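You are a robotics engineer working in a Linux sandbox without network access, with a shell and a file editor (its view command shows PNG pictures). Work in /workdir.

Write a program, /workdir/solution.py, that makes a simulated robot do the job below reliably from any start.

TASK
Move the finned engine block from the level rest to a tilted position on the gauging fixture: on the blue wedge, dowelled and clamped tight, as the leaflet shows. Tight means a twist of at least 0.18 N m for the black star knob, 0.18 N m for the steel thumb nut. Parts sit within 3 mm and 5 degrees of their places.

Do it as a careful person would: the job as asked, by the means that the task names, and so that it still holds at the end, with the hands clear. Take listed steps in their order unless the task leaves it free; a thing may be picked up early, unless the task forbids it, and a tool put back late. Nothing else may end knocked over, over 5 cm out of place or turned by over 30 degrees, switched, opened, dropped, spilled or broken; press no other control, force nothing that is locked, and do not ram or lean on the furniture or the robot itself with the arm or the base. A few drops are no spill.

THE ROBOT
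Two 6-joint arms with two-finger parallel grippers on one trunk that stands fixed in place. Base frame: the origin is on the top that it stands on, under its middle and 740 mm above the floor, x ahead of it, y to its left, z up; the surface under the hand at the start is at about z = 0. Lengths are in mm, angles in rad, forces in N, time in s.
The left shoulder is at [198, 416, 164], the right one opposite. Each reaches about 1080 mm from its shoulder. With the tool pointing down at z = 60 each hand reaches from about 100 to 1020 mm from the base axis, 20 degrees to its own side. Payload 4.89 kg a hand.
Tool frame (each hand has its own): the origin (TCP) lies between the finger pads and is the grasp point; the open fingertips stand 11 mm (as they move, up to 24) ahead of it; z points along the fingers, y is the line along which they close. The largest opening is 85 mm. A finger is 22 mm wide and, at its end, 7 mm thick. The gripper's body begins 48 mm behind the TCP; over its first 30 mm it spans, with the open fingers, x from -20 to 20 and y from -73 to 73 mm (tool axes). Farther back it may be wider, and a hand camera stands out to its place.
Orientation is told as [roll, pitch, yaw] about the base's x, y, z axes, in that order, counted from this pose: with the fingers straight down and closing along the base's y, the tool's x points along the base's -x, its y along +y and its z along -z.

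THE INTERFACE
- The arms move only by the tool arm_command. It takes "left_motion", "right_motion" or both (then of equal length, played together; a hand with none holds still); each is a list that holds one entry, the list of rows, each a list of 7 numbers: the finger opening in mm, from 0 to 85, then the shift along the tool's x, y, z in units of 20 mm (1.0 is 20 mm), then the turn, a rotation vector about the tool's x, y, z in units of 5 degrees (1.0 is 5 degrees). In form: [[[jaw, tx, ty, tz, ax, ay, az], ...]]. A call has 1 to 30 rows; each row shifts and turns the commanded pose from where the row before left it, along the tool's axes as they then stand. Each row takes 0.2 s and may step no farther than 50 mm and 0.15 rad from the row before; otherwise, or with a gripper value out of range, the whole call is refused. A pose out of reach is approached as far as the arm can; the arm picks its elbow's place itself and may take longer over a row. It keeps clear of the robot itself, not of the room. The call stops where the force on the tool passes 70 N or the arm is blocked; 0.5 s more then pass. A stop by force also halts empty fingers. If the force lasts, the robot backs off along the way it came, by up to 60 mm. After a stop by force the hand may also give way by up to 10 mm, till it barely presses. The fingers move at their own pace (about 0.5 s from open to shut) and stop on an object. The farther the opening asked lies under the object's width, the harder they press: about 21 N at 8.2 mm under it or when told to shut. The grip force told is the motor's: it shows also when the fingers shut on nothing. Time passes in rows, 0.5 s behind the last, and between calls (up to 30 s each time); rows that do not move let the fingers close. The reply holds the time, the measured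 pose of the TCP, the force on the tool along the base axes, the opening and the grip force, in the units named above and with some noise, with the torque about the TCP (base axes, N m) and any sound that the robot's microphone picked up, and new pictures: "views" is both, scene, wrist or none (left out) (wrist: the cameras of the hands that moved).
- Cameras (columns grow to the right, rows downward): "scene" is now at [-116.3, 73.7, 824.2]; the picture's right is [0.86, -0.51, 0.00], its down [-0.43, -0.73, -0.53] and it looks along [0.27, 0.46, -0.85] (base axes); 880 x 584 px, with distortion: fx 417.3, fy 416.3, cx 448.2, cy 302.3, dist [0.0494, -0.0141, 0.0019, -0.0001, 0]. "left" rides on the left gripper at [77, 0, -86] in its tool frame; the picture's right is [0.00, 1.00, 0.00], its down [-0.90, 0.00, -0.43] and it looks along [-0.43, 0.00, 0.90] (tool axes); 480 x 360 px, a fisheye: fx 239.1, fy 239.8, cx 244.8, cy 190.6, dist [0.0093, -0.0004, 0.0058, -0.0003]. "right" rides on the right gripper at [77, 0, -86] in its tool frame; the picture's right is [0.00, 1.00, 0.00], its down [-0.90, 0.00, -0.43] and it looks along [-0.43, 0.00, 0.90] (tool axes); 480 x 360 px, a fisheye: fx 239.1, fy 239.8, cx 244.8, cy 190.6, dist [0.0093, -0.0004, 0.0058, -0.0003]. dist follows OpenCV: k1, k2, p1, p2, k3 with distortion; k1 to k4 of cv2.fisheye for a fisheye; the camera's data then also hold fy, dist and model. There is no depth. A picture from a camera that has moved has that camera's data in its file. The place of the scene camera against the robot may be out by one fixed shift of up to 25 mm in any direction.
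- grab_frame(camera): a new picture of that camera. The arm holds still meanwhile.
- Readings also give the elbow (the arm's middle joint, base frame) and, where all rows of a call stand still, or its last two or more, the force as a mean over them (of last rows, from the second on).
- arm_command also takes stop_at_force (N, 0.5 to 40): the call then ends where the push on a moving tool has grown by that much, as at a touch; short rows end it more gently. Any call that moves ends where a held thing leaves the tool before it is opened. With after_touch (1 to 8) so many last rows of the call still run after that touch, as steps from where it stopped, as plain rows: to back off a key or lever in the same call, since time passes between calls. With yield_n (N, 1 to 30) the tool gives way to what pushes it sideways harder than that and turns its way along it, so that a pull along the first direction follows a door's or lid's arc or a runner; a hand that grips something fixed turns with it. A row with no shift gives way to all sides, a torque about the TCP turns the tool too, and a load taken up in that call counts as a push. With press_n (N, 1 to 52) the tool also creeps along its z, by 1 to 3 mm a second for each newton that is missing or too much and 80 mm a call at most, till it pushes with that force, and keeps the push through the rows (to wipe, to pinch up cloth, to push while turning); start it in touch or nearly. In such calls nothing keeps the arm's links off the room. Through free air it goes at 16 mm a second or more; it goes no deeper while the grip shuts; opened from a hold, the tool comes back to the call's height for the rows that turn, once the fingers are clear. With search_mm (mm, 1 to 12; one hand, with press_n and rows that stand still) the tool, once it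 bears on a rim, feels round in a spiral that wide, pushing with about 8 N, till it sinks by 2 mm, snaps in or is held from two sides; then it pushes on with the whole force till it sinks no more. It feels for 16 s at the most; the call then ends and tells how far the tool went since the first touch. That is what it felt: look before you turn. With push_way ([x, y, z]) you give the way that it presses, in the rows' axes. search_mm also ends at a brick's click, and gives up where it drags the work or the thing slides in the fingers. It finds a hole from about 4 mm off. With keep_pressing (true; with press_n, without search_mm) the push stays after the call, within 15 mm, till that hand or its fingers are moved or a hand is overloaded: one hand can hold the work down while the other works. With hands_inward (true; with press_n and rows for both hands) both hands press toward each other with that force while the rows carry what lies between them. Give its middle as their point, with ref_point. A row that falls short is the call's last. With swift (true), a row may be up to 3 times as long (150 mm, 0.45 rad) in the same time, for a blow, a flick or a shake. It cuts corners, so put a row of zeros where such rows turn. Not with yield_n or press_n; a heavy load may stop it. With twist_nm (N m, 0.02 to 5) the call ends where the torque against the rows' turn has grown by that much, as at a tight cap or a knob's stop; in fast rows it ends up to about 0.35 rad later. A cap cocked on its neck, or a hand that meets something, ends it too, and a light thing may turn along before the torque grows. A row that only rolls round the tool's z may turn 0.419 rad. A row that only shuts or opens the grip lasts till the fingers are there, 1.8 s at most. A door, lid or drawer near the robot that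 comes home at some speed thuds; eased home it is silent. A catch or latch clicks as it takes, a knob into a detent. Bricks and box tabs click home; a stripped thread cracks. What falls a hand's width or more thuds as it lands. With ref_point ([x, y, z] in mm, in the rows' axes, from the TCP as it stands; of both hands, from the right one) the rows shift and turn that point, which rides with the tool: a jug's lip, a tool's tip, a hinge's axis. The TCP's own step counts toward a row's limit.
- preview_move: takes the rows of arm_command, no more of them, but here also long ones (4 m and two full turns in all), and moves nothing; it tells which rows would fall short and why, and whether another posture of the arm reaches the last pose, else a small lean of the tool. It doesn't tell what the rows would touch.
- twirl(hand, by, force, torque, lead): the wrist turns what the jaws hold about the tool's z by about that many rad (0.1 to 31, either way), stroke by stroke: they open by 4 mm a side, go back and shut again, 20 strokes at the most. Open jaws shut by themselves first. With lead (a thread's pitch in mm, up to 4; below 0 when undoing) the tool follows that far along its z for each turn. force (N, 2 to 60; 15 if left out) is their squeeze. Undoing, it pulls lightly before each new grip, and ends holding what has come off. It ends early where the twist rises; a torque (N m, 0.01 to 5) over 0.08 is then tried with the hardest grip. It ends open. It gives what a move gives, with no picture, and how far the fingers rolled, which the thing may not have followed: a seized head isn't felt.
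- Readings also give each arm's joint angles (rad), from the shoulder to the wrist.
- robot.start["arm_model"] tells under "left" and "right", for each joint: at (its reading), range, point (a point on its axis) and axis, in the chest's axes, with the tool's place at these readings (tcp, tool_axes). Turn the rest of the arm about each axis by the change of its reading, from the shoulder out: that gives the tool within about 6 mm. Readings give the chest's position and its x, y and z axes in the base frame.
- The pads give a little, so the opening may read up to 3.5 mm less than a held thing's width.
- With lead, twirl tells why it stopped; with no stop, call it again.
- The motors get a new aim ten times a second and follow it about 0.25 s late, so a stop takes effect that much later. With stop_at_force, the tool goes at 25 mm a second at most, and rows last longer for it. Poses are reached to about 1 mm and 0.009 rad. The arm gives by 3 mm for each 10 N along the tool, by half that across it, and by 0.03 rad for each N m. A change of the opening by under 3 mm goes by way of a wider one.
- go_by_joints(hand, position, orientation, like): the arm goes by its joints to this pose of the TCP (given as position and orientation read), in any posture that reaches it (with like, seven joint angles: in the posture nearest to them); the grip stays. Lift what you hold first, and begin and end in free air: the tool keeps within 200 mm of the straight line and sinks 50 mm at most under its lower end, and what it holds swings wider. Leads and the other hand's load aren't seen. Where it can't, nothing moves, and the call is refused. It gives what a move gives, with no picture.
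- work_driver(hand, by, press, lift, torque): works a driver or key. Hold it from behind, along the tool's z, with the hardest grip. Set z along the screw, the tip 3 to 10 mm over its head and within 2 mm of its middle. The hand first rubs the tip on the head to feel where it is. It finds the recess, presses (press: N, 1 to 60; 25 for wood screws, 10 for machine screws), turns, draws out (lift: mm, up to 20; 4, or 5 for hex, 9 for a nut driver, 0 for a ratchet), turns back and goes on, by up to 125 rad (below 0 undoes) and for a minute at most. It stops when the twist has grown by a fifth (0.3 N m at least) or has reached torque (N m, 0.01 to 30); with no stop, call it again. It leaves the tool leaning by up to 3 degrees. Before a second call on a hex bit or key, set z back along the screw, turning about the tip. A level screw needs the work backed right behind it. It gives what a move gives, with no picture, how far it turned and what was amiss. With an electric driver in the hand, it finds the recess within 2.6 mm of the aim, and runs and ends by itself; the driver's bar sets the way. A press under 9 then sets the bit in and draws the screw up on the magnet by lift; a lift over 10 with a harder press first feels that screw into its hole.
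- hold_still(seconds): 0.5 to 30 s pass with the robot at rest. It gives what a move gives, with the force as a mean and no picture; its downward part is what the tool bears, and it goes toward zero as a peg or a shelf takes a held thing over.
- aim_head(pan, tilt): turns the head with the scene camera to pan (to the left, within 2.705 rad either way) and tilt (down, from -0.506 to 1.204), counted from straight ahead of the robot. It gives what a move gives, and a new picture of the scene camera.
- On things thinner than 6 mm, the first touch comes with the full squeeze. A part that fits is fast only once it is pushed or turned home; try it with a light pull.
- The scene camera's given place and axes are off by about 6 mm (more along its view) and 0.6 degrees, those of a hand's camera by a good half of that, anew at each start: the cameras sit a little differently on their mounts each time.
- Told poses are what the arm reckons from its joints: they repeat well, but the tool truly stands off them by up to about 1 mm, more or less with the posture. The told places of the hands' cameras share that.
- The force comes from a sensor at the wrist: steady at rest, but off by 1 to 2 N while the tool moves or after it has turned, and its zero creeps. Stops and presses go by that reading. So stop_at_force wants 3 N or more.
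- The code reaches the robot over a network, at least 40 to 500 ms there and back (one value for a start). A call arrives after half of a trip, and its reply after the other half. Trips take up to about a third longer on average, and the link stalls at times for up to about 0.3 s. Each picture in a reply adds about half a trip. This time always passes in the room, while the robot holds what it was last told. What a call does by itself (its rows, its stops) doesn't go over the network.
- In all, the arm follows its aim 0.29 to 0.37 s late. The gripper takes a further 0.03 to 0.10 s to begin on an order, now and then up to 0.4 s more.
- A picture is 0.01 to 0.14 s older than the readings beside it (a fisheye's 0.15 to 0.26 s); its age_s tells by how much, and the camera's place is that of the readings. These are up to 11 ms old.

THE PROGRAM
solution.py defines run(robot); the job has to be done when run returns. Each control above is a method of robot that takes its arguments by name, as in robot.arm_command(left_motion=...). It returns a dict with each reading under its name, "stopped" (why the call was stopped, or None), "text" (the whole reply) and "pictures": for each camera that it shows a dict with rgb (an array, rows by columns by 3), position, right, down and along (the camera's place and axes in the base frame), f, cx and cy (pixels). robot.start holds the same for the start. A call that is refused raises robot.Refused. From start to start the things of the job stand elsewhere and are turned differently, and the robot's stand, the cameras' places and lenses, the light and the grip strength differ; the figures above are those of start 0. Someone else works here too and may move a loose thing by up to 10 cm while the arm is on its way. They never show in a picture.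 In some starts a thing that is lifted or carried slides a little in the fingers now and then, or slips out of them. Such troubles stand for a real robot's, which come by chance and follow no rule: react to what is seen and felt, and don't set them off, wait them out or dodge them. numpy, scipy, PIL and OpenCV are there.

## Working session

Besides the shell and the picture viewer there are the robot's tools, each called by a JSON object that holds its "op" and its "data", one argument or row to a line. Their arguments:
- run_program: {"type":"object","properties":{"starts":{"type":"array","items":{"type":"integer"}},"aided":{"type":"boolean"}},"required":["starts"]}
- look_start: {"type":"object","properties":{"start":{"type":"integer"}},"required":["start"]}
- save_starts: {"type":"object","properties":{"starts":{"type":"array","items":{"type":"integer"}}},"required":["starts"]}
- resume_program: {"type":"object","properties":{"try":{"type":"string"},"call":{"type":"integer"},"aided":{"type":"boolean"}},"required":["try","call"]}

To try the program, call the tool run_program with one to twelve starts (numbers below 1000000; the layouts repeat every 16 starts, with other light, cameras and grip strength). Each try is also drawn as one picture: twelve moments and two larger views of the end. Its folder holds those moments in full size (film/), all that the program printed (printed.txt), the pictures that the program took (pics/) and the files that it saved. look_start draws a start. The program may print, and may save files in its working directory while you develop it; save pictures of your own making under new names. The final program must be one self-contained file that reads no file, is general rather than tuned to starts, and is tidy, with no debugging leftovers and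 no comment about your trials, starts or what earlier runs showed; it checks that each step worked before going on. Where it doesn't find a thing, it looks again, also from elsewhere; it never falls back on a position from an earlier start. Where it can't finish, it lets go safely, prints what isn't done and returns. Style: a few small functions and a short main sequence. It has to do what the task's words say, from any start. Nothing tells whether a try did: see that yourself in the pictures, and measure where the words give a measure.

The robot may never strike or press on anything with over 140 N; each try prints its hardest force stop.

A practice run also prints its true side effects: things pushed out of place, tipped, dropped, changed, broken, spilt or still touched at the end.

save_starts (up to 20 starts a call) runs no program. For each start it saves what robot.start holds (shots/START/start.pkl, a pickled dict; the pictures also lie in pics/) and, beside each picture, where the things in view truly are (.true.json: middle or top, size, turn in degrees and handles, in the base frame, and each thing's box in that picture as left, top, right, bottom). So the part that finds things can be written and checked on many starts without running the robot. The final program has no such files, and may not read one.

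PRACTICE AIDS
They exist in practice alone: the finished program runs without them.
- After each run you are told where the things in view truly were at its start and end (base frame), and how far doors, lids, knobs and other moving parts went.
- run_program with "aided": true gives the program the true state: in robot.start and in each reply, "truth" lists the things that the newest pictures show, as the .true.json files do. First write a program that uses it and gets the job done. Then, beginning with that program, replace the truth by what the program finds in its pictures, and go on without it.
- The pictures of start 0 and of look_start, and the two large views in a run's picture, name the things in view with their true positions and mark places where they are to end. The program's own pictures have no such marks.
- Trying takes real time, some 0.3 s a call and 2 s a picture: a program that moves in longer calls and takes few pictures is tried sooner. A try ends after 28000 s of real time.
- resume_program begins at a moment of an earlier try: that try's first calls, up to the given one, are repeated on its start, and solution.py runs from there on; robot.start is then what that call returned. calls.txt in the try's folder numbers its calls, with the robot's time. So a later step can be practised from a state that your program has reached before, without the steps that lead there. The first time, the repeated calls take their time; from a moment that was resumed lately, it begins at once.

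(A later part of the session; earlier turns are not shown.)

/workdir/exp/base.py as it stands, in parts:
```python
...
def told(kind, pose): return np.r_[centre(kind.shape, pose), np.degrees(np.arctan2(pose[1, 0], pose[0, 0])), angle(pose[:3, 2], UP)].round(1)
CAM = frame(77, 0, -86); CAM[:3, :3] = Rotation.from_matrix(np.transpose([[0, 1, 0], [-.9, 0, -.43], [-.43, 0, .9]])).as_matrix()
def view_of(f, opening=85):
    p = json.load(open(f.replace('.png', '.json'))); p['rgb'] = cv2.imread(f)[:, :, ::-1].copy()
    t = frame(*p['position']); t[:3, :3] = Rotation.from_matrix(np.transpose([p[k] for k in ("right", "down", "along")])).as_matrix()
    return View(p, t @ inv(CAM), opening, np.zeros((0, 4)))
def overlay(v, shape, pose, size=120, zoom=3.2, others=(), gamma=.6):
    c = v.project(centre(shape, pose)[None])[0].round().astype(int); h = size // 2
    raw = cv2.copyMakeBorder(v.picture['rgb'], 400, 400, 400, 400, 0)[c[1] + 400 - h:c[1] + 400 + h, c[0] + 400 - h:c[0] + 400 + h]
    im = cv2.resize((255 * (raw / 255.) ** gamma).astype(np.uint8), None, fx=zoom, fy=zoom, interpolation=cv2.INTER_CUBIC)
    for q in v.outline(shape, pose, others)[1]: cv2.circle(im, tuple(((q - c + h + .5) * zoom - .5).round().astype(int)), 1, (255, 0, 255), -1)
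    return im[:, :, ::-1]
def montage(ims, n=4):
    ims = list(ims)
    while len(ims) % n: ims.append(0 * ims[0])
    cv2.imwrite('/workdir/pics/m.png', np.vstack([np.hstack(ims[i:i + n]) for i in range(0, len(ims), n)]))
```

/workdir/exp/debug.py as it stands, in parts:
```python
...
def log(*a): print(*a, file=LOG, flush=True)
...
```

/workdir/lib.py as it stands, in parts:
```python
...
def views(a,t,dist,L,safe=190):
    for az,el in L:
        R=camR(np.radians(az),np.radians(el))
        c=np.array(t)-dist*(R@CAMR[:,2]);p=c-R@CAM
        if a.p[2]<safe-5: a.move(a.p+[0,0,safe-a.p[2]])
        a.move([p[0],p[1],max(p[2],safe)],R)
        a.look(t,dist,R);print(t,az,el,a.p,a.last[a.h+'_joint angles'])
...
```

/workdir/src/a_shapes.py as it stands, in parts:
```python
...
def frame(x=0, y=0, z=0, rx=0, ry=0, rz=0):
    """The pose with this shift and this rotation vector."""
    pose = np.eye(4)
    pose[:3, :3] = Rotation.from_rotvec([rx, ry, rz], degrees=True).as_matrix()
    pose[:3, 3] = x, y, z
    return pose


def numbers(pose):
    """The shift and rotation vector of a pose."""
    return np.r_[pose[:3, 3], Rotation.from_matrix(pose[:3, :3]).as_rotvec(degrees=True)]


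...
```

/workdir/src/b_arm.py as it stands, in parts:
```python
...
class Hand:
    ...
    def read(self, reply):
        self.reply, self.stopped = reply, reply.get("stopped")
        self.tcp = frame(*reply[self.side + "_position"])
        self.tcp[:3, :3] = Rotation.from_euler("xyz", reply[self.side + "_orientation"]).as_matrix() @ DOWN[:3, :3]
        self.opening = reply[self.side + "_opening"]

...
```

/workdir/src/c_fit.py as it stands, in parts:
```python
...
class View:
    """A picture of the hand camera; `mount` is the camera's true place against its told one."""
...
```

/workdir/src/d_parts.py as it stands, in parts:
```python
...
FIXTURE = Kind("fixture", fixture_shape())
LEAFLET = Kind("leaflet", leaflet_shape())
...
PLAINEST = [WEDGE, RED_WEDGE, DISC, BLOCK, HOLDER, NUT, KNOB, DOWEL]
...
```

```bash
cd /workdir; cat > exp/lg.sh <<'E'
#!/bin/bash
# lg.sh run_start [from-regex] [n]  -> compact log
grep -v '^  stroke\|^  fixtu' runs/$1/log.txt | sed -e 's/stopped in row/STOP/; s/ (left hand)//; s/the force on the tool changed.*//; s/; the commanded.*//; s/  */ /g; s/\[ /[/g; s/ r[0-9]* F/ F/' | awk -v pat="$2" -v n="${3:-1000}" 'pat==""||$0~pat{on=1} on&&k++<n' | cut -c1-170
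E
chmod +x exp/lg.sh; exp/lg.sh 036_start18 | grep -n -B6 -A6 TROUBLE; echo; exp/lg.sh 036_start18 "FITTED clamp"; echo; exp/lg.sh 036_start10 "" 60
```

```text
114-grip dowel seat 20.8 take 10.0 cost 0.3 13
115- travel left 18 [289.2 408.3 121.19 29.69 16.7 -43.44]
116-take dowel 0.74 [0.7 0.07 0.19 -0. 0.01 0.01] c195 t440 F[0.3 -0.3 1.1] jaw 28.1 
117- shut [-0.62 -0.24 -0.7 0.06 0.11 0.09] c198 t445 F[-0.6 -0.5 0.4] jaw 12.0 
118- hold [0.42 0.49 0.17 0.25 0.49 0.26 0.49 0.2 ] [-0.14 -0.17 3.88 1.35 11.86 -5.77] c200 t447 F[-0.3 0.8 -0.2] jaw 12.0 
119- travel left None [285.79 428.4 109.41 21.35 -11.48 69.74]
120:TROUBLE the left hand finds no free way c200 t447 F[-0.3 0.8 -0.2] jaw 12.0 
121- hold [0.78 0.71 0.5 0.55 0.11 0.53 0.07 0.47] [-0.09 -0.02 -0. 0.03 -0.02 -0.78] c201 t447 F[-0.3 0.8 -0.2] jaw 12.0 
122- travel left 17 [198.06 200.29 86.22 3.28 -2.71 -35.48]
123- hold [0.28 0.35 0.3 0.07 0.03 0.47 0.07 0.53] [0.02 0.1 1.62 -0.34 -10.15 -0.77] c203 t452 F[0. -1.8 -0.3] jaw 12.0 
124- travel left 2 [200.2 198.61 87.66 6.08 7.25 -35.83]
125- hold [0.62 0.54 0.48 0.06 0.16 0.43 0.18 0.33] [-0.08 0.02 -0.03 -0.01 -0. -0.04] c205 t454 F[-0.2 0.3 -0.2] jaw 12.0 
126- over [0.51 0.35 23.28 0.24 0.23 -0.27] c207 t456 F[-0.1 -0.8 0.6] jaw 12.0 

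FITTED clamp disc c305 t643 F[0.6 0.9 1.3] jaw 84.8 
 travel left 14 [504.83 747.79 92.72 0. 0. -50. ]
 travel left 24 [504.83 747.79 92.72 0. 0. 70. ]
inspect star knob 0.79 [504.6 748.2 14. 100.3 0. ] seat [-222.86 219.23 -232.11 29.33 -2.64 -167.39] c309 t653 F[0.7 0.1 1.7] jaw 84.8 
grip star knob seat 23.6 take 11.8 cost 0.0 22
 travel left 1 [504.55 748.15 85.32 0. -0. 70.26]
take star knob 0.83 [0.09 -0.17 0. 0. -0. 0.42] c312 t657 F[0.4 1. 1.5] jaw 52.8 
 shut [-0.2 0.15 -0.08 -0.23 -0.51 -0.2 ] c315 t663 F[0. -0.4 -0.1] jaw 38.8 
 hold [0.63 0.54 0.5 0.05 0.5 0.48 0.47 0.37] [-0.21 -0.15 -0.11 0.01 -0.01 -0.43] c317 t665 F[-0.1 -1. -0.9] jaw 38.8 
 travel left 18 [285.52 438.99 200.65 19.84 -3.03 14.39]
 hold [0.53 0.52 0.37 0.16 0.39 0.41 0.1 0.41] [-0.18 -0.15 -0.09 0.03 -0.02 -1.77] c319 t670 F[0.4 -1.5 -1. ] jaw 38.8 
 local 0.60 [-0.12 -0.41 -0.06 0.03 0. -0.07]
 over [-0.34 0.39 15.11 -0.16 -0.39 0.11] c321 t672 F[-0.4 -0.5 -0.3] jaw 38.8 
 touch 0.4 [0.32 -0.1 8.43 0.13 0. 0.2 ] c322 t674 F[0. 0.3 0.6] jaw 38.8 STOP 3: 
 press 0.3 [0.26 -0. 8.3 0.13 0. 0.2 ] c323 t675 F[-4. -3.7 5.4] jaw 38.8 
 travel left 9 [285.11 435.54 241.62 11.23 5.24 -49.81]
 travel left 14 [285.11 435.54 241.62 11.23 -5.24 49.81]
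inspect star knob 0.82 [285. 452.4 163.3 -71.3 19.9] seat [-0.08 -0.69 8.04 -0.73 0.14 17.57] c330 t686 F[-0.8 0.8 0.7] jaw 85.2 
tighten star knob left 0 160 170 0
 travel left 9 [285.56 430.18 224.61 13.34 -19.07 108.8 ]
 centre 0.38 c337 t700 F[0.2 0.3 -2.2] jaw 38.8 
 centre 0.58 c341 t707 F[1. 0.4 -0.5] jaw 38.8 
 proof 0.01 [0.14 0.02 -0.01 0.05 0.39] c366 t792 F[-1.9 -2.6 2.5] jaw 38.0 
 travel left 22 [285.03 435.81 241.51 11.23 5.24 -49.81]
 travel left 14 [285.03 435.81 241.51 11.23 -5.24 49.81]
inspect star knob 0.80 [284.7 454.9 155.6 -36. 19.9] seat [0.32 -1.82 0.08 -4.02 1.47 51.44] c378 t810 F[0.2 0.4 -1.8] jaw 84.8 
FITTED star knob c378 t810 F[0.2 0.4 -1.8] jaw 84.8 
 travel left 16 [25.86 225.53 571.19 -0. 0. -57.3 ]

 travel left 29 [320. -200. 310. 0. 25. 0.]
 travel left 9 [430. 0. 310. 0. 10. 0.]
 travel left 6 [280. 120. 310. 0. 25. 0.]
 travel left 7 [380. 300. 310. 0. 10. 0.]
 travel left 26 [380. 500. 310. 0. 10. 0.]
 travel left 9 [260. 740. 310. 0. 25. 0.]
 travel left 6 [450. 720. 310. 0. 10. 0.]
 travel left 8 [400. 950. 310. 0. 10. 0.]
 travel left 7 [190. 930. 310. 0. 25. 0.]
 travel left 17 [301.03 477.22 142.82 -3.09 13.93 -114.51]
 travel left 10 [301.03 515.45 142.82 -11.38 4.71 -44.83]
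 travel left 22 [301.03 477.22 142.82 12.37 2.74 64.75]
 travel left 10 [301.03 515.45 142.82 5.85 14.13 134.39]
fixture 0.79 [285.04 558.76 -0.32 -0.01 -0.03 -89.95] mount [2.71 0.3 7.1 -0.21 -0.18 0.19] 13
 found blue wedge 0.84 2 [259.8 201.8 68.3 -90.1 0. ]
 found red wedge 0.89 2 [364.8 201.7 66.1 -90.1 0. ]
 found clamp disc 0.88 3 [429.9 606.1 6.9 1.7 0. ]
 found engine block 0.81 5 [271.9 932.6 38.4 92.3 0. ]
 found dowel holder 0.82 1 [330.2 838.9 7.5 90.1 0. ]
 found thumb nut 0.65 3 [102.6 654.7 8.3 0.7 0. ]
 found star knob 0.81 3 [185.5 785.4 12.5 20.4 0. ]
 found dowel 0.93 2 [123. 590.9 17.8 -0.2 0. ]
 found dowel 0.53 1 [379.9 548.3 2.3 -2.3 88.9]
 travel left 25 [259.82 201.75 198.29 0. 0. -50. ]
 travel left 14 [259.82 201.75 198.29 0. 0. 50. ]
inspect blue wedge 0.73 [260.1 202. 68.7 -89.9 0. ] seat [274.93 -25.34 -16.37 0.01 0.04 0.07] c33 t120 F[-0.3 -0.4 -0.9] jaw 85.3 
grip blue wedge seat 22.5 take 10.6 cost 1.2 8
 travel left 8 [281.87 171.1 160.79 19.78 19.79 3.61]
take blue wedge 0.88 [0.15 0.12 0.02 -0.01 0. -0.27] c36 t126 F[-1.3 2. 0. ] jaw 23.9 
 shut [-0.01 -0.66 0.14 -0.12 0.07 -0.02] c39 t133 F[0.6 -0.2 1. ] jaw 8.0 
 hold [0.1 0.26 0.28 0.24 -0.01 0.03 0. 0.03] [0.97 0.35 11.06 -2.66 2.06 1.38] c41 t136 F[-1. 3.3 1.9] jaw 10.5 
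 travel left 48 [494.6 844.63 152.09 -0.06 31.36 91.52]
TROUBLE the left hand was stopped on its way: STOP 1: the held thing left the tool
 travel left 11 [340. -150. 310. 5.45 24.6 24.6 ]
 travel left 7 [450. 50. 310. 2.18 9.84 24.94]
 travel left 6 [300. 170. 310. 5.45 24.6 24.6 ]
 travel left 7 [400. 350. 310. 2.18 9.84 24.94]
 travel left 6 [400. 550. 310. 2.18 9.84 24.94]
 travel left 9 [280. 790. 310. 5.45 24.6 24.6 ]
 travel left 6 [470. 770. 310. 2.18 9.84 24.94]
 travel left 7 [420. 1000. 310. 2.18 9.84 24.94]
 travel left 7 [210. 980. 310. 5.45 24.6 24.6 ]
 found blue wedge 0.83 2 [257.5 209.5 68. -91. 0. ]
 found red wedge 0.86 2 [364.9 201.7 66.4 -90. 0. ]
 found clamp disc 0.84 3 [430.2 606.2 6.7 -1.2 0. ]
 found engine block 0.76 5 [272.2 932.5 38.4 92.2 0. ]
 found dowel holder 0.84 1 [330.3 838.3 7.5 90. 0. ]
 found thumb nut 0.61 3 [102. 654.5 6.2 -0.9 3.2]
 found star knob 0.84 3 [185.9 785.3 12.5 77.9 0. ]
 found dowel 0.92 2 [123. 591.2 17.5 0.5 0. ]
 found dowel 0.54 1 [380.1 547.9 5.7 3.6 90. ]
 travel left 32 [257.47 209.47 198.01 0. 0. -50. ]
 travel left 14 [257.47 209.47 198.01 0. 0. 50. ]
inspect blue wedge 0.73 [257.5 209.4 68.9 -90.7 0. ] seat [267.55 -26.76 -16.12 -0.01 0.04 -0.76] c68 t218 F[0.6 -1.9 -0.6] jaw 85.3 
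grip blue wedge seat 22.5 take 10.6 cost 1.2 8
 travel left 8 [278.87 178.17 161.03 19.93 19.67 2.8 ]
take blue wedge 0.91 [-0.08 0.19 -0. -0. -0.01 -0.23] c71 t224 F[-0.3 -0.1 -0.1] jaw 24.4 
 shut [-0.75 0.1 -0.68 -0.32 -0.24 0.27] c74 t231 F[-0.1 1.1 0.4] jaw 8.0 
 hold [0.68 0.69 0.65 0.63 0.07 0.06 0.01 0.1 ] [1.4 -0.16 1.79 1.41 -1.95 0.37] c76 t234 F[0. -0.4 -7.1] jaw 8.0 
 travel left 11 [292.6 461.38 170.74 21.05 21.4 4.44]
```

```bash
cd /workdir; exp/lg.sh 036_start18 "FITTED thumb" 75 | grep -v travel; echo ---4; exp/lg.sh 036_start4 "FITTED blue" 130 | grep -v "travel left [0-9]* \[[0-9.-]* [0-9.-]* 310"
```

```text
FITTED thumb nut c139 t330 F[-0.3 1.4 2.5] jaw 85.2 
inspect dowel 0.70 [164.6 713.3 18.1 -0.2 0. ] seat [-150.98 -120.74 -121.48 -15.56 -15.61 88.71] c143 t340 F[-0.5 1.1 2. ] jaw 85.2 
grip dowel seat 21.7 take 10.8 cost 0.3 15
take dowel 0.74 [-0.47 -0.18 0. -0. 0. 0. ] c146 t344 F[0.7 1.3 0.7] jaw 28.1 
 shut [0.53 0.1 0.6 -0.06 0.02 0.33] c149 t349 F[-1.1 -0.1 0.8] jaw 12.0 
 hold [0.92 0.85 0.74 0.23 0.05 0.38 -0.01 0.36] [0.01 -0.04 -0. 0.01 0.01 0.02] c151 t351 F[-0.8 0.3 -0.2] jaw 12.0 
 hold [0.63 0.65 0.64 0.46 0.42 0.32 0.45 0.35] [0.02 -0. 0.13 0.05 1.22 0.25] c153 t356 F[0. 0.1 2.3] jaw 12.0 
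 local 0.88 [-0.54 -0.17 -0.39 0.01 0.01 -0.03]
 over [0.24 0.71 15.39 -0.16 0.04 -0.03] c155 t358 F[-0.9 -0.5 -0.8] jaw 12.0 
 touch -0.2 [-0.28 0.11 -0.22 -0.16 0.04 -0.03] c156 t360 F[-0.7 0.1 1.1] jaw 12.0 STOP 5: 
 press -0.4 [-0.25 0.19 -0.38 -0.06 -0.08 -0.08] c157 t362 F[-1.6 -1.4 5.8] jaw 12.0 
inspect dowel 0.73 [285.9 522.3 79.7 56.6 19.9] seat [1.65 0.61 0.3 0.31 -0.89 148.25] c164 t376 F[-0.4 0.9 -0.8] jaw 85.2 
FITTED dowel c164 t376 F[-0.4 0.9 -0.8] jaw 85.2 
inspect dowel 0.70 [196.3 672.9 18.3 -0.5 0. ] seat [-190.98 -89.14 -107.58 -15.52 -15.64 88.49] c168 t384 F[0.5 0.7 -0.9] jaw 85.2 
grip dowel seat 22.3 take 11.5 cost 0.3 15
take dowel 0.90 [0.12 0.86 -0. -0. 0. 0. ] c171 t388 F[0.2 0.5 -2. ] jaw 27.6 
 shut [-0.56 0.09 0.47 0.51 0.31 0.01] c174 t393 F[-0.2 0.6 1.3] jaw 12.0 
 hold [0.77 0.63 0.56 0.36 0.18 0.4 0.14 0.37] [0.07 -0.04 0.02 0. 0.01 -0. ] c176 t395 F[-0.9 -0.1 0.2] jaw 12.0 
 hold [0.47 0.6 0.23 0.11 0.69 0.29 0.52 0.01] [-0.14 0.04 -0.92 -0.29 12.79 1.39] c178 t401 F[-0.3 -0.5 -2.4] jaw 11.6 
 hold [0.41 0.47 0.33 0.13 0.28 0.38 0.24 0.16] [0.06 0.01 0.74 -0.02 -1.03 0.2 ] c180 t404 F[-0.6 -0.4 -2.9] jaw 11.6 
 local 0.78 [0.22 0.17 0.06 0.02 0. -0.06]
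 over [-0.35 -0.16 16.11 -0.1 -0.04 -0.05] c182 t406 F[0.2 0.7 -0.6] jaw 11.6 
 touch 11.2 [-0.16 0.04 11.18 -0.1 -0.04 -0.05] c183 t408 F[0.5 0.2 0.4] jaw 11.6 STOP 4: 
 press 11.1 [-0.55 0.53 11.14 0.01 -0.04 -0.04] c184 t409 F[0.7 -1. 5.4] jaw 11.6 
 search -1.7 [-4.32 0.55 -1.67 0.12 0.13 -0.03] c185 t422 F[-0.2 -1.3 0.5] jaw 11.6 STOP 3: it sank and bears again, or is held from two sides; the comm left joints allow
inspect dowel 0.59 [285.8 449.7 53.9 -107.6 26. ] seat [-1.2 1.2 0.84 2.3 6.37 -16.02] c192 t433 F[0.6 0.7 4.3] jaw 85.2 
grip dowel seat 20.8 take 10.0 cost 0.3 13
take dowel 0.74 [0.7 0.07 0.19 -0. 0.01 0.01] c195 t440 F[0.3 -0.3 1.1] jaw 28.1 
 shut [-0.62 -0.24 -0.7 0.06 0.11 0.09] c198 t445 F[-0.6 -0.5 0.4] jaw 12.0 
 hold [0.42 0.49 0.17 0.25 0.49 0.26 0.49 0.2 ] [-0.14 -0.17 3.88 1.35 11.86 -5.77] c200 t447 F[-0.3 0.8 -0.2] jaw 12.0 
TROUBLE the left hand finds no free way c200 t447 F[-0.3 0.8 -0.2] jaw 12.0 
 hold [0.78 0.71 0.5 0.55 0.11 0.53 0.07 0.47] [-0.09 -0.02 -0. 0.03 -0.02 -0.78] c201 t447 F[-0.3 0.8 -0.2] jaw 12.0 
 hold [0.28 0.35 0.3 0.07 0.03 0.47 0.07 0.53] [0.02 0.1 1.62 -0.34 -10.15 -0.77] c203 t452 F[0. -1.8 -0.3] jaw 12.0 
 hold [0.62 0.54 0.48 0.06 0.16 0.43 0.18 0.33] [-0.08 0.02 -0.03 -0.01 -0. -0.04] c205 t454 F[-0.2 0.3 -0.2] jaw 12.0 
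 over [0.51 0.35 23.28 0.24 0.23 -0.27] c207 t456 F[-0.1 -0.8 0.6] jaw 12.0 
 touch -3.8 [-0.23 -1.23 -3.84 -0.42 -0.1 -0.23] c208 t459 F[0.6 -0.2 -0.6] jaw 12.0 STOP 9: 
 found red wedge 0.87 2 [365.5 203.2 66.9 -90.1 0. ]
 found clamp disc 0.91 3 [205.6 790.6 7.4 -0. 0. ]
 found engine block 0.83 5 [384.8 657.3 38.6 87.4 0. ]
 found dowel holder 0.84 1 [330.8 839.2 7.7 89.8 0. ]
 found star knob 0.88 3 [504.8 747.8 12.7 45.3 0. ]
 found dowel 0.91 2 [198.8 202.4 18.1 -0.2 0. ]
inspect dowel 0.92 [198.4 201.9 18.1 0.1 0. ] seat [251.95 -87.47 52.43 -15.63 -15.58 89.1 ] c234 t517 F[0.6 0.5 1.4] jaw 85.2 
grip dowel seat 22.4 take 11.7 cost 0.3 15
take dowel 0.92 [0.53 -0.12 0. -0. 0. -0. ] c237 t523 F[0. 0.2 -0.9] jaw 28.4 
 shut [0.08 0.4 0.52 -0.26 -0.2 0.22] c240 t527 F[-0.7 -0.6 1.3] jaw 12.0 
---4
FITTED blue wedge c75 t173 F[5.2 0. -3. ] jaw 85.2 
 travel left 14 [499.66 737.08 88.9 0. 0. -50. ]
 travel left 14 [499.66 737.08 88.9 0. 0. 50. ]
inspect thumb nut 0.62 [500.2 737.7 9.1 -0.3 0. ] seat [-337.02 213.52 -24.07 0.05 0.02 89.72] c79 t182 F[4.4 1.3 -3.5] jaw 85.2 
grip thumb nut seat 20.6 take 11.7 cost 0.3 11
 travel left 2 [508.45 745.9 80.04 -3.9 9.49 44.6 ]
take thumb nut 0.72 [-0.28 -1.26 0. 0. 0. -0.01] c82 t185 F[3. 1.6 -2.5] jaw 45.2 
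 shut [-0.61 -0.15 0.19 -0.4 -0.09 0.3 ] c85 t191 F[0.2 -0.6 0.3] jaw 29.6 
TROUBLE the thumb nut did not come along: STOP 7: the held thing left the tool
 found red wedge 0.92 2 [367. 203.8 67. -89.9 0. ]
 found clamp disc 0.91 3 [159.2 777. 6.3 -0.7 0. ]
 found engine block 0.84 5 [480.9 878.7 38.6 150.9 0. ]
 found dowel holder 0.87 1 [332. 840.7 7.6 90.1 0. ]
 found thumb nut 0.79 3 [501.5 737.5 6.9 -0.6 4.9]
 found star knob 0.89 3 [171.3 624.5 12.1 -7.6 0. ]
 found dowel 0.89 2 [97.5 815.3 17.7 -0.6 0. ]
 found dowel 0.93 2 [169. 551.2 17.5 0.3 0. ]
 travel left 51 [501.5 737.47 86.86 0. 0. -50. ]
 travel left 14 [501.5 737.47 86.86 0. 0. 50. ]
inspect thumb nut 0.65 [500.7 737.6 7.1 -0.8 4.9] seat [-336.88 214.85 -26.02 3.96 -3.74 89.12] c112 t263 F[0.7 -0.9 -0.4] jaw 84.8 
grip thumb nut seat 20.6 take 11.7 cost 0.3 10
 travel left 2 [500.61 747.49 78.31 -7.62 4.61 58.7 ]
take thumb nut 0.63 [-0.82 0.11 0.05 0. -0. -0. ] c115 t267 F[1.3 0.3 -0.4] jaw 44.8 
 shut [0.39 0.38 -0.22 0.05 -0.01 0.27] c118 t272 F[-0.3 0.1 -0.1] jaw 30.4 
 hold [0.67 0.55 0.42 0.2 0.37 0.33 0.25 0.25] [0.1 0.02 0.01 -0. -0. -0.08] c120 t274 F[0.1 0. -1.5] jaw 30.4 
 travel left 20 [288.58 398.81 83.52 3.88 9.48 -44.97]
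 hold [0.37 0.25 0.23 0.06 0.15 0.23 0.12 0.22] [0.03 0.05 0.01 -0. 0. -0.03] c122 t280 F[-7. 0.1 0.6] jaw 30.0 
 local 0.68 [-0.21 0.2 -0.19 0. -0. 0.08]
 over [-0.76 -0.11 16.85 0.29 -0.17 -0.14] c124 t282 F[-0.2 -0.5 -1. ] jaw 30.0 
 touch 0.2 [0.83 0. 8.16 0.17 0.28 0.3 ] c125 t284 F[0.8 -0.2 -0.7] jaw 29.6 STOP 4: 
 press -1.2 [0.95 -0.36 6.76 0.12 0.17 0.32] c126 t285 F[-1.6 -0.4 3.2] jaw 29.6 
 travel left 2 [286.46 399.98 120.06 0. 0. -50. ]
 travel left 18 [286.46 399.98 120.06 0. 0. 50. ]
inspect thumb nut 0.63 [287.1 400.8 38.2 -134.1 3.3] seat [0.22 0.05 4.72 -1.43 -3. -44.07] c133 t296 F[7.6 -0.1 -1.5] jaw 85.2 
 travel left 18 [25.86 225.53 571.19 -0. 0. -57.3 ]
tighten thumb nut right 6 105 150 120
 travel right 28 [282.43 396.53 102.19 -0.04 0.04 45. ]
 centre 1.24 c141 t316 F[-2.5 1.2 0.6] jaw 29.2 
 centre 1.13 c145 t323 F[-0.4 -5.6 1.4] jaw 29.2 
 proof -0.02 [0.43] c168 t400 F[-0.1 -0.6 -0.3] jaw 29.2 
 travel right 28 [25.86 -225.53 571.19 0. 0. 57.3 ]
 travel left 19 [287.09 400.85 118.2 0. 0. -50. ]
 travel left 18 [287.09 400.85 118.2 0. 0. 50. ]
inspect thumb nut 0.65 [287.3 400.9 31.1 -133.4 4.3] seat [0.5 0.61 -2.32 1.17 -4.16 -43.33] c180 t427 F[7.7 0.5 -1.3] jaw 85.2 
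FITTED thumb nut c180 t427 F[7.7 0.5 -1.3] jaw 85.2 
 travel left 21 [130.05 815.33 90.81 -10.47 22.45 -49.25]
inspect dowel 0.92 [97.9 815.8 17.7 -1.1 0. ] seat [-245.82 -188.75 -155.97 -15.45 -15.78 87.93] c182 t435 F[-1.2 1.5 0.7] jaw 85.2 
grip dowel seat 22.0 take 11.3 cost 0.3 15
 travel left None [86.86 816. 96.05 -15.59 0.15 178.23]
TROUBLE the left hand finds no free way c183 t440 F[-1.2 1.6 0.5] jaw 28.4 
 found red wedge 0.91 2 [366.6 203.5 67.2 -89.9 0.1]
 found clamp disc 0.89 3 [159. 776.9 7.1 1.1 0. ]
 found engine block 0.83 3 [496.9 -475.6 59.5 -2.3 72. ]
 found dowel holder 0.87 1 [331.4 840.9 7.9 90.2 0. ]
 found star knob 0.89 3 [171.2 624. 12.8 49.8 0. ]
 found dowel 0.91 2 [97.4 815. 18. 0.2 0. ]
 found dowel 0.88 2 [168.7 550.7 17.7 0.3 0. ]
 travel left 57 [129.94 815.02 91.05 -10.47 22.45 -49.25]
TROUBLE the left hand was stopped on its way: None c205 t508 F[0.4 -0.5 -0.4] jaw 85.2 
 found red wedge 0.93 2 [366.9 203.6 66.7 -90. 0. ]
 found clamp disc 0.92 3 [159.1 777. 6.7 0.9 0. ]
 found engine block 0.90 5 [480.2 878.3 38.9 151. 0. ]
 found dowel holder 0.86 1 [331.7 840.8 7.7 90. 0. ]
 found star knob 0.87 3 [171. 624.2 12.3 -7.4 0. ]
 found dowel 0.91 2 [97.5 815.3 17.9 0. 0. ]
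```

```bash
cd /workdir; cat >> exp/base.py <<'E'
KINDS = {k.name: k for k in PLAINEST + [FIXTURE, LEAFLET]}
_PICS = {}
def records(run):
    out = []
    with open('/workdir/runs/%s/record.pkl' % run, 'rb') as f:
        while True:
            try: out.append(pickle.load(f)); out[-1]['run'] = run
            except EOFError: return out
def load(r):
    "views, kind, things of a record; sets the mount"
    run = r['run']
    if run not in _PICS:
        F = sorted(glob.glob('/workdir/runs/%s/pics/*_left.json' % run), key=lambda f: int(f.split('/')[-1].split('_')[0])); _PICS[run] = F, np.array([json.load(open(f))['position'] for f in F])
    F, P = _PICS[run]; View.mount = r['mount']; views = []
    for pos, tcp, opening in r['views']:
        d = norm(P - pos, axis=1); f = F[r.get('pic') or int(d.argmin())]
        p = json.load(open(f)); p['rgb'] = cv2.imread(f.replace('.json', '.png'))[:, :, ::-1].copy()
        v = View(p, tcp, opening, np.zeros((0, 4))); v.file = f; views.append(v)
    return views, KINDS[r['kind']], [(KINDS[n].shape, p) for n, p in r['things']]
def label(im, text):
    im = np.ascontiguousarray(im); cv2.putText(im, text, (4, 16), 0, .5, (0, 255, 255), 1, cv2.LINE_AA); return im
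E
cat > /tmp/a.py <<'E'
exec(open('/workdir/exp/base.py').read())
ims=[]
for r in records('036_start18'):
    if r['call'] in (151,153,176,178,180,200,203) and r['tag']=='hold' or r['call']==192:
        V,k,T=load(r)
        for v in V[:1]: ims.append(label(overlay(v,k.shape,r['pose'],160,2.4,T),'%s c%d'%(r['tag'],r['call'])))
montage(ims)
E
python3 /tmp/a.py
```

```text
(no output)
```

View /workdir/pics/m.png

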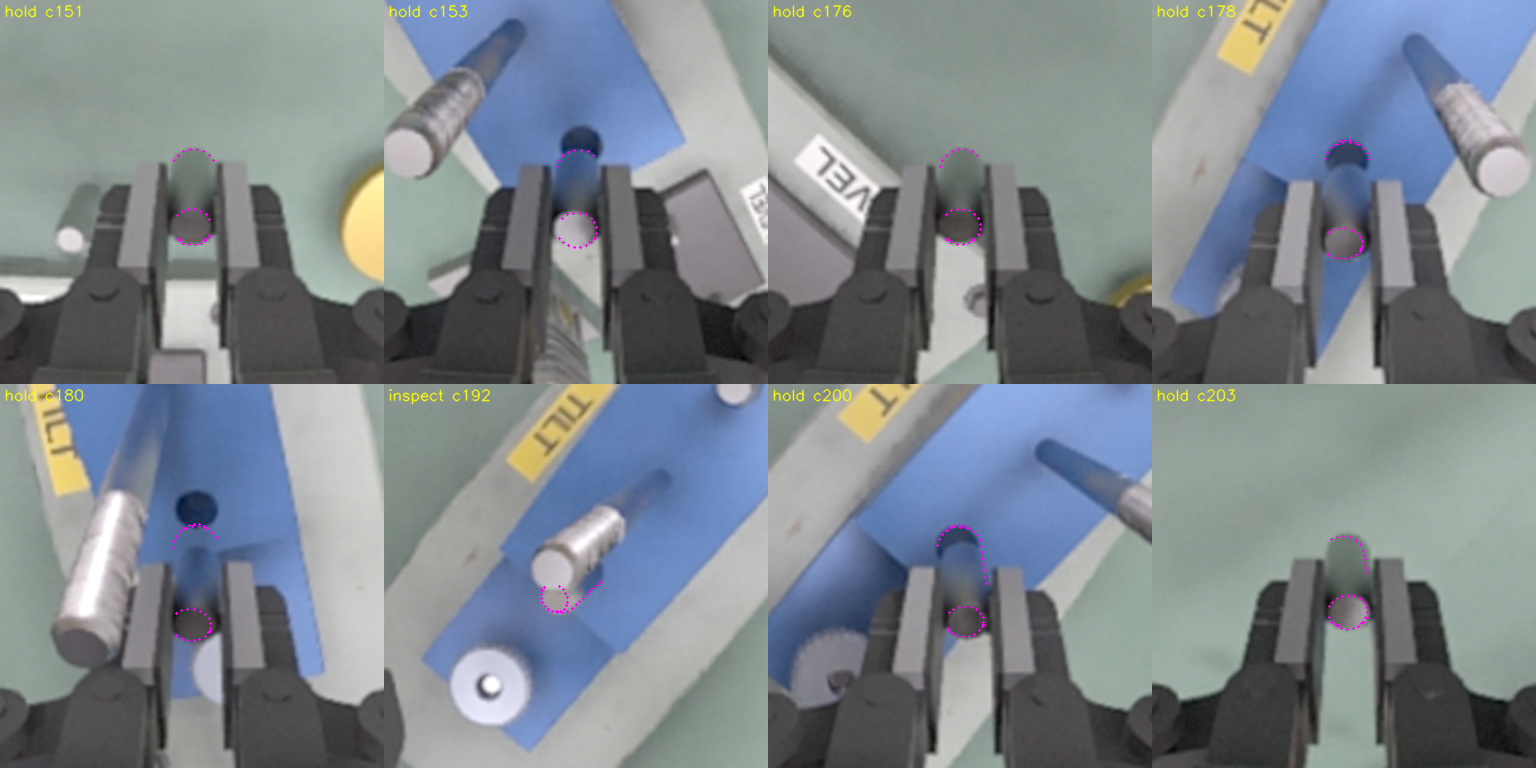

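```bash
cd /workdir; cat > /tmp/a.py <<'E'
exec(open('/workdir/exp/base.py').read())
ims=[]
for r in records('036_start4'):
    if r['kind']=='thumb nut' and r['call'] in (79,82,112,120,122,133,180):
        V,k,T=load(r)
        for v in V: ims.append(label(overlay(v,k.shape,r['pose'],96,4,T,.9),'%s c%d'%(r['tag'],r['call'])))
montage(ims[:12])
E
python3 /tmp/a.py
```

```text
(no output)
```

View /workdir/pics/m.png

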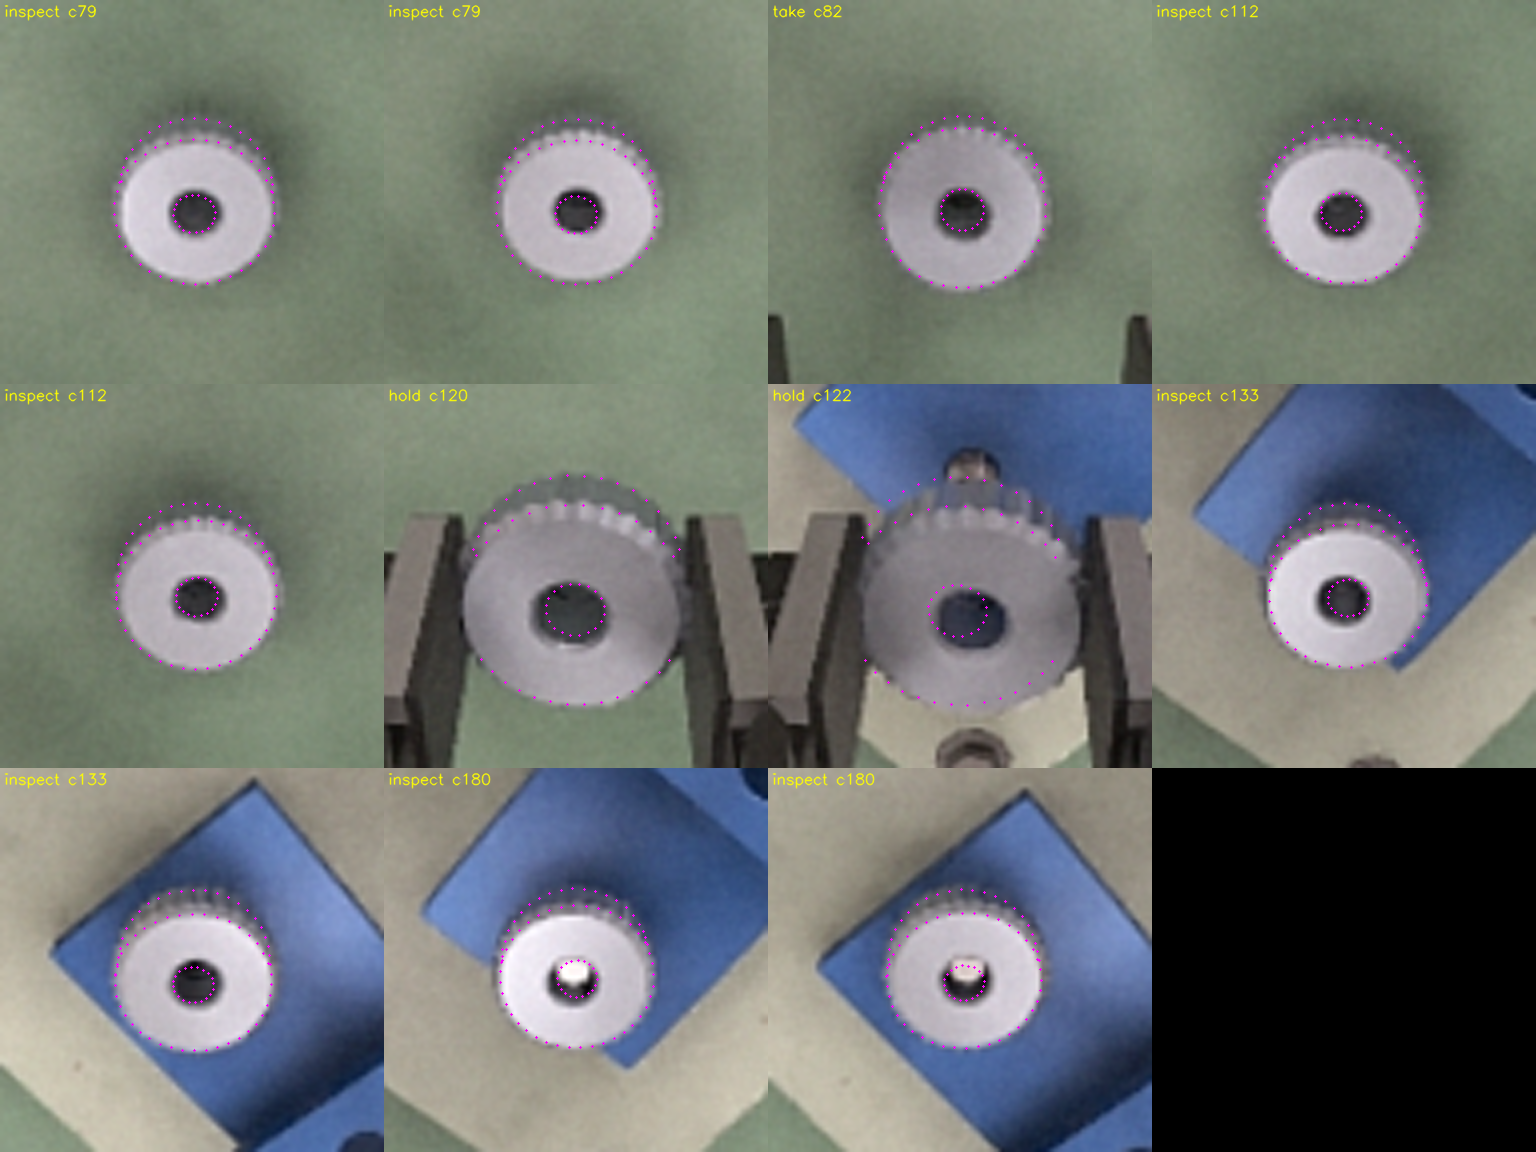

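```bash
cd /workdir; cat > /tmp/a.py <<'E'
exec(open('/workdir/exp/base.py').read())
for run in ('036_start4','036_start18','036_start1'):
    D=[];
    for r in records(run):
        V,k,T=load(r)
        for v in V: D.append((r['tag'],r['call'],numbers(v.told@inv(CAM)@inv(v.tcp)@frame(*v.tcp[:3,3]))*1, numbers(inv(v.tcp)@v.told@inv(CAM)),v.picture.get('age_s')))
    A=np.array([d[3] for d in D]); m=np.median(A,0); print(run,m,A.std(0))
    for d in D:
        if norm(d[3][:3]-m[:3])>.6: print('  ',d[0],d[1],d[3]-m,d[4])
E
python3 /tmp/a.py | head -70
```

```text
036_start4 [-1.24  0.25  0.2  -0.02  0.05  0.06] [0.44 1.03 0.26 0.04 0.04 0.05]
   inspect 33 [ 0.79  0.9   0.    0.    0.04 -0.04] 0.187
   inspect 33 [-0.21 -1.02 -0.03  0.03 -0.01 -0.03] 0.207
   take 36 [-0.29 -0.56 -0.19 -0.05  0.03 -0.07] 0.187
   hold 41 [-0.73  0.   -0.04  0.03 -0.02  0.04] 0.208
   hold 43 [ 0.11 -1.53  0.07 -0.02  0.04  0.03] 0.214
   inspect 54 [ 0.84  1.44  0.25 -0.03 -0.    0.01] 0.185
   inspect 54 [ 0.08 -1.02  0.17  0.    0.    0.02] 0.196
   hold 62 [-0.52 -0.   -0.47 -0.09 -0.08 -0.05] 0.214
   hold 64 [-0.38  0.04 -0.51 -0.05 -0.03  0.  ] 0.201
   local 64 [-0.38  0.04 -0.51 -0.05 -0.03  0.  ] 0.201
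   inspect 75 [ 0.59  1.02  0.2  -0.02 -0.03 -0.  ] 0.195
   inspect 75 [-0.06 -1.3  -0.04  0.   -0.04  0.06] 0.209
   inspect 79 [ 0.57  1.01  0.29  0.    0.04 -0.07] 0.214
   inspect 79 [ 0.05 -1.18  0.1  -0.03 -0.01  0.02] 0.192
   take 82 [-0.22 -0.79 -0.05 -0.01  0.    0.04] 0.193
   inspect 112 [ 0.63  1.34 -0.01  0.01  0.01 -0.01] 0.189
   inspect 112 [-0.24 -1.08  0.3  -0.07 -0.01  0.02] 0.21
   take 115 [-0.06 -1.51 -0.01 -0.   -0.03  0.05] 0.196
   hold 120 [-0.03 -1.08  0.06 -0.04  0.04 -0.08] 0.205
   hold 122 [ 0.35  1.19 -0.13  0.03  0.01 -0.08] 0.207
   local 122 [ 0.35  1.19 -0.13  0.03  0.01 -0.08] 0.207
   inspect 133 [0.88 0.8  0.06 0.05 0.08 0.  ] 0.193
   inspect 133 [-0.21 -1.11  0.43 -0.04  0.01  0.07] 0.207
   inspect 180 [ 0.71  1.06  0.06  0.02  0.   -0.04] 0.19
   inspect 180 [ 0.   -1.04  0.21  0.03 -0.02  0.05] 0.198
   inspect 182 [ 0.31  1.32 -0.71  0.02  0.12 -0.04] 0.198
036_start18 [-0.62 -0.52  0.03 -0.04  0.08 -0.03] [0.53 0.43 0.25 0.05 0.07 0.04]
   inspect 33 [-0.44  0.38  0.56  0.05 -0.01 -0.01] 0.191
   inspect 33 [ 0.83 -0.5   0.35 -0.09 -0.    0.02] 0.202
   hold 41 [-0.13 -0.65 -0.2  -0.01  0.07  0.02] 0.216
   inspect 61 [ 0.93 -0.19 -0.24 -0.04 -0.05  0.  ] 0.202
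   inspect 65 [-0.35  0.52  0.57  0.1  -0.08  0.  ] 0.192
   inspect 65 [ 0.64 -0.42 -0.04 -0.   -0.07 -0.03] 0.216
   take 68 [ 0.73 -0.45  0.47  0.   -0.07 -0.01] 0.209
   hold 73 [ 0.52 -0.18  0.26  0.02 -0.05  0.01] 0.194
   hold 76 [-0.52  0.64  0.16 -0.01  0.05 -0.04] 0.203
   local 76 [-0.52  0.64  0.16 -0.01  0.05 -0.04] 0.203
   inspect 87 [-0.47  0.71  0.1   0.06  0.09  0.03] 0.194
   inspect 87 [ 0.88 -0.14 -0.04  0.03 -0.12 -0.02] 0.203
   inspect 139 [-0.49  0.67  0.49  0.07  0.06  0.02] 0.201
   inspect 139 [ 0.64 -0.37 -0.03 -0.09 -0.04 -0.02] 0.2
   inspect 143 [-0.58  0.56 -0.04  0.01  0.01 -0.03] 0.214
   hold 153 [ 0.53 -0.34 -0.24 -0.06 -0.12  0.03] 0.221
   local 153 [ 0.53 -0.34 -0.24 -0.06 -0.12  0.03] 0.221
   inspect 164 [-0.03  0.55  0.42 -0.    0.07 -0.05] 0.216
   inspect 164 [ 0.53 -0.55 -0.04 -0.04 -0.03 -0.02] 0.204
   inspect 168 [-0.83  0.61  0.42  0.08  0.04 -0.06] 0.203
   inspect 168 [ 0.63 -0.47 -0.16 -0.09 -0.03  0.05] 0.194
   hold 176 [ 0.55 -0.26 -0.04 -0.07 -0.06 -0.04] 0.204
   hold 178 [-0.52  0.63 -0.14  0.04  0.01  0.04] 0.195
   hold 180 [-0.16  1.11  0.02  0.07  0.01  0.01] 0.194
   local 180 [-0.16  1.11  0.02  0.07  0.01  0.01] 0.194
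   inspect 192 [-0.38  0.4  -0.41 -0.04  0.02 -0.01] 0.221
   inspect 192 [ 0.61 -0.38 -0.09 -0.11 -0.07 -0.02] 0.203
   take 195 [-0.7   0.22 -0.29  0.06  0.08 -0.  ] 0.206
   hold 200 [-0.63  0.45 -0.09 -0.03  0.08  0.07] 0.211
   hold 201 [-0.68  0.44 -0.01 -0.04  0.08  0.06] 0.213
   inspect 234 [ 0.01  0.74  0.19  0.01  0.12 -0.04] 0.221
   inspect 234 [ 0.81 -0.43  0.1   0.   -0.05  0.08] 0.213
   inspect 255 [-0.36  0.53 -0.36  0.1   0.01 -0.06] 0.191
   inspect 255 [ 0.98 -0.03  0.05  0.02 -0.09  0.04] 0.21
   inspect 259 [-0.46  0.35  0.31  0.02  0.07  0.01] 0.209
   inspect 259 [ 0.63 -0.4   0.02 -0.    0.   -0.01] 0.198
   take 262 [ 0.96 -0.06  0.04  0.06 -0.11  0.06] 0.196
   hold 267 [ 0.9   0.06 -0.18  0.02 -0.16 -0.06] 0.195
   hold 269 [ 1.18  0.21 -0.26  0.02 -0.14  0.01] 0.201
   local 269 [ 1.18  0.21 -0.26  0.02 -0.14  0.01] 0.201
   inspect 280 [ 0.59 -0.24  0.01 -0.04 -0.05  0.07] 0.208
   inspect 284 [-0.32  0.51 -0.19  0.1   0.11 -0.  ] 0.219
```

```bash
cd /workdir; cat > /tmp/a.py <<'E'
exec(open('/workdir/exp/base.py').read())
import os
for run in sorted(os.path.basename(d) for d in glob.glob('/workdir/runs/036*')):
    A=[];B=[];Z=[]
    for r in records(run):
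        V,k,T=load(r)
        for v in V:
            A.append(np.c_[v.tcp[:3,:3],np.eye(3)]); B.append(v.told[:3,3]-(v.tcp@CAM)[:3,3]); Z.append(v.tcp[:3,3])
    x=np.linalg.lstsq(np.vstack(A),np.concatenate(B),rcond=None)[0]; res=np.array(B)-np.array(A)@x
    fx=[l for l in open('/workdir/runs/%s/log.txt'%run) if l.startswith('fixture')][0].strip()
    print(run,'tool',x[:3],'base',x[3:],'res',res.std(0),abs(res).max(0),fx)
    if run.endswith('t4'):
        for z,e in list(zip(Z,res))[::2]: print('    ',z.round(),e)
E
python3 /tmp/a.py | head -70
```

```text
036_start0 tool [-0.19  0.03 -0.11] base [ 0.74 -0.95 -0.31] res [0.17 0.21 0.17] [0.56 0.63 0.35] fixture 0.70 [285.91 558.2    0.03  -0.04  -0.01 -89.9 ] mount [ 2.32  1.7   3.66  0.07 -0.02 -0.13] 13
036_start1 tool [-0.22  0.04 -0.13] base [ 1.33  0.34 -0.43] res [0.17 0.18 0.16] [0.4  0.43 0.46] fixture 0.74 [286.33 560.16   0.1   -0.03   0.05 -89.96] mount [ 3.82  1.74 -2.79  0.05  0.03 -0.05] 13
036_start10 tool [-0.44 -0.06 -0.33] base [-0.83 -1.24 -0.84] res [0.17 0.18 1.04] [0.35 0.35 3.43] fixture 0.79 [285.04 558.76  -0.32  -0.01  -0.03 -89.95] mount [ 2.71  0.3   7.1  -0.21 -0.18  0.19] 13
036_start18 tool [-0.22 -0.07 -0.26] base [ 0.56 -0.72 -0.37] res [0.21 0.16 0.19] [0.67 0.43 0.71] fixture 0.78 [285.51 559.23   0.83  -0.08  -0.11 -89.94] mount [ 3.26  0.46 -0.3  -0.29 -0.4   0.26] 13
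036_start3 tool [-0.19 -0.04 -0.13] base [ 0.95 -0.27 -0.31] res [0.21 0.15 0.17] [0.45 0.4  0.49] fixture 0.65 [285.86 559.6    0.42  -0.06  -0.   -90.  ] mount [ 1.42  1.45  0.21 -0.    0.11 -0.21] 13
036_start4 tool [-0.11  0.01 -0.35] base [ 1.44  0.47 -0.62] res [0.17 0.19 0.14] [0.45 0.54 0.29] fixture 0.71 [286.65 560.69   0.21  -0.05  -0.02 -90.  ] mount [ 3.66 -0.85  3.5  -0.19 -0.07 -0.2 ] 13
     [291. 454. 181.] [-0.38 -0.1  -0.05]
     [271. 458. 129.] [ 0.09 -0.34  0.1 ]
     [481. 882.  99.] [ 0.14 -0.18 -0.08]
     [261. 204. 199.] [-0.17 -0.07 -0.03]
     [266. 190. 167.] [ 0.03 -0.17  0.02]
     [292. 464. 170.] [-0.   -0.04  0.19]
     [287. 452. 212.] [ 0.05 -0.05  0.19]
     [499. 738.  88.] [-0.01 -0.19  0.02]
     [502. 738.  88.] [0.18 0.12 0.16]
     [500. 747.  78.] [ 0.18 -0.11  0.03]
     [289. 398.  84.] [ 0.12 -0.02  0.12]
     [287. 401. 119.] [-0.27 -0.06  0.18]
     [287. 402. 118.] [-0.12 -0.    0.07]
     [129. 815.  89.] [ 0.45 -0.27  0.19]
```

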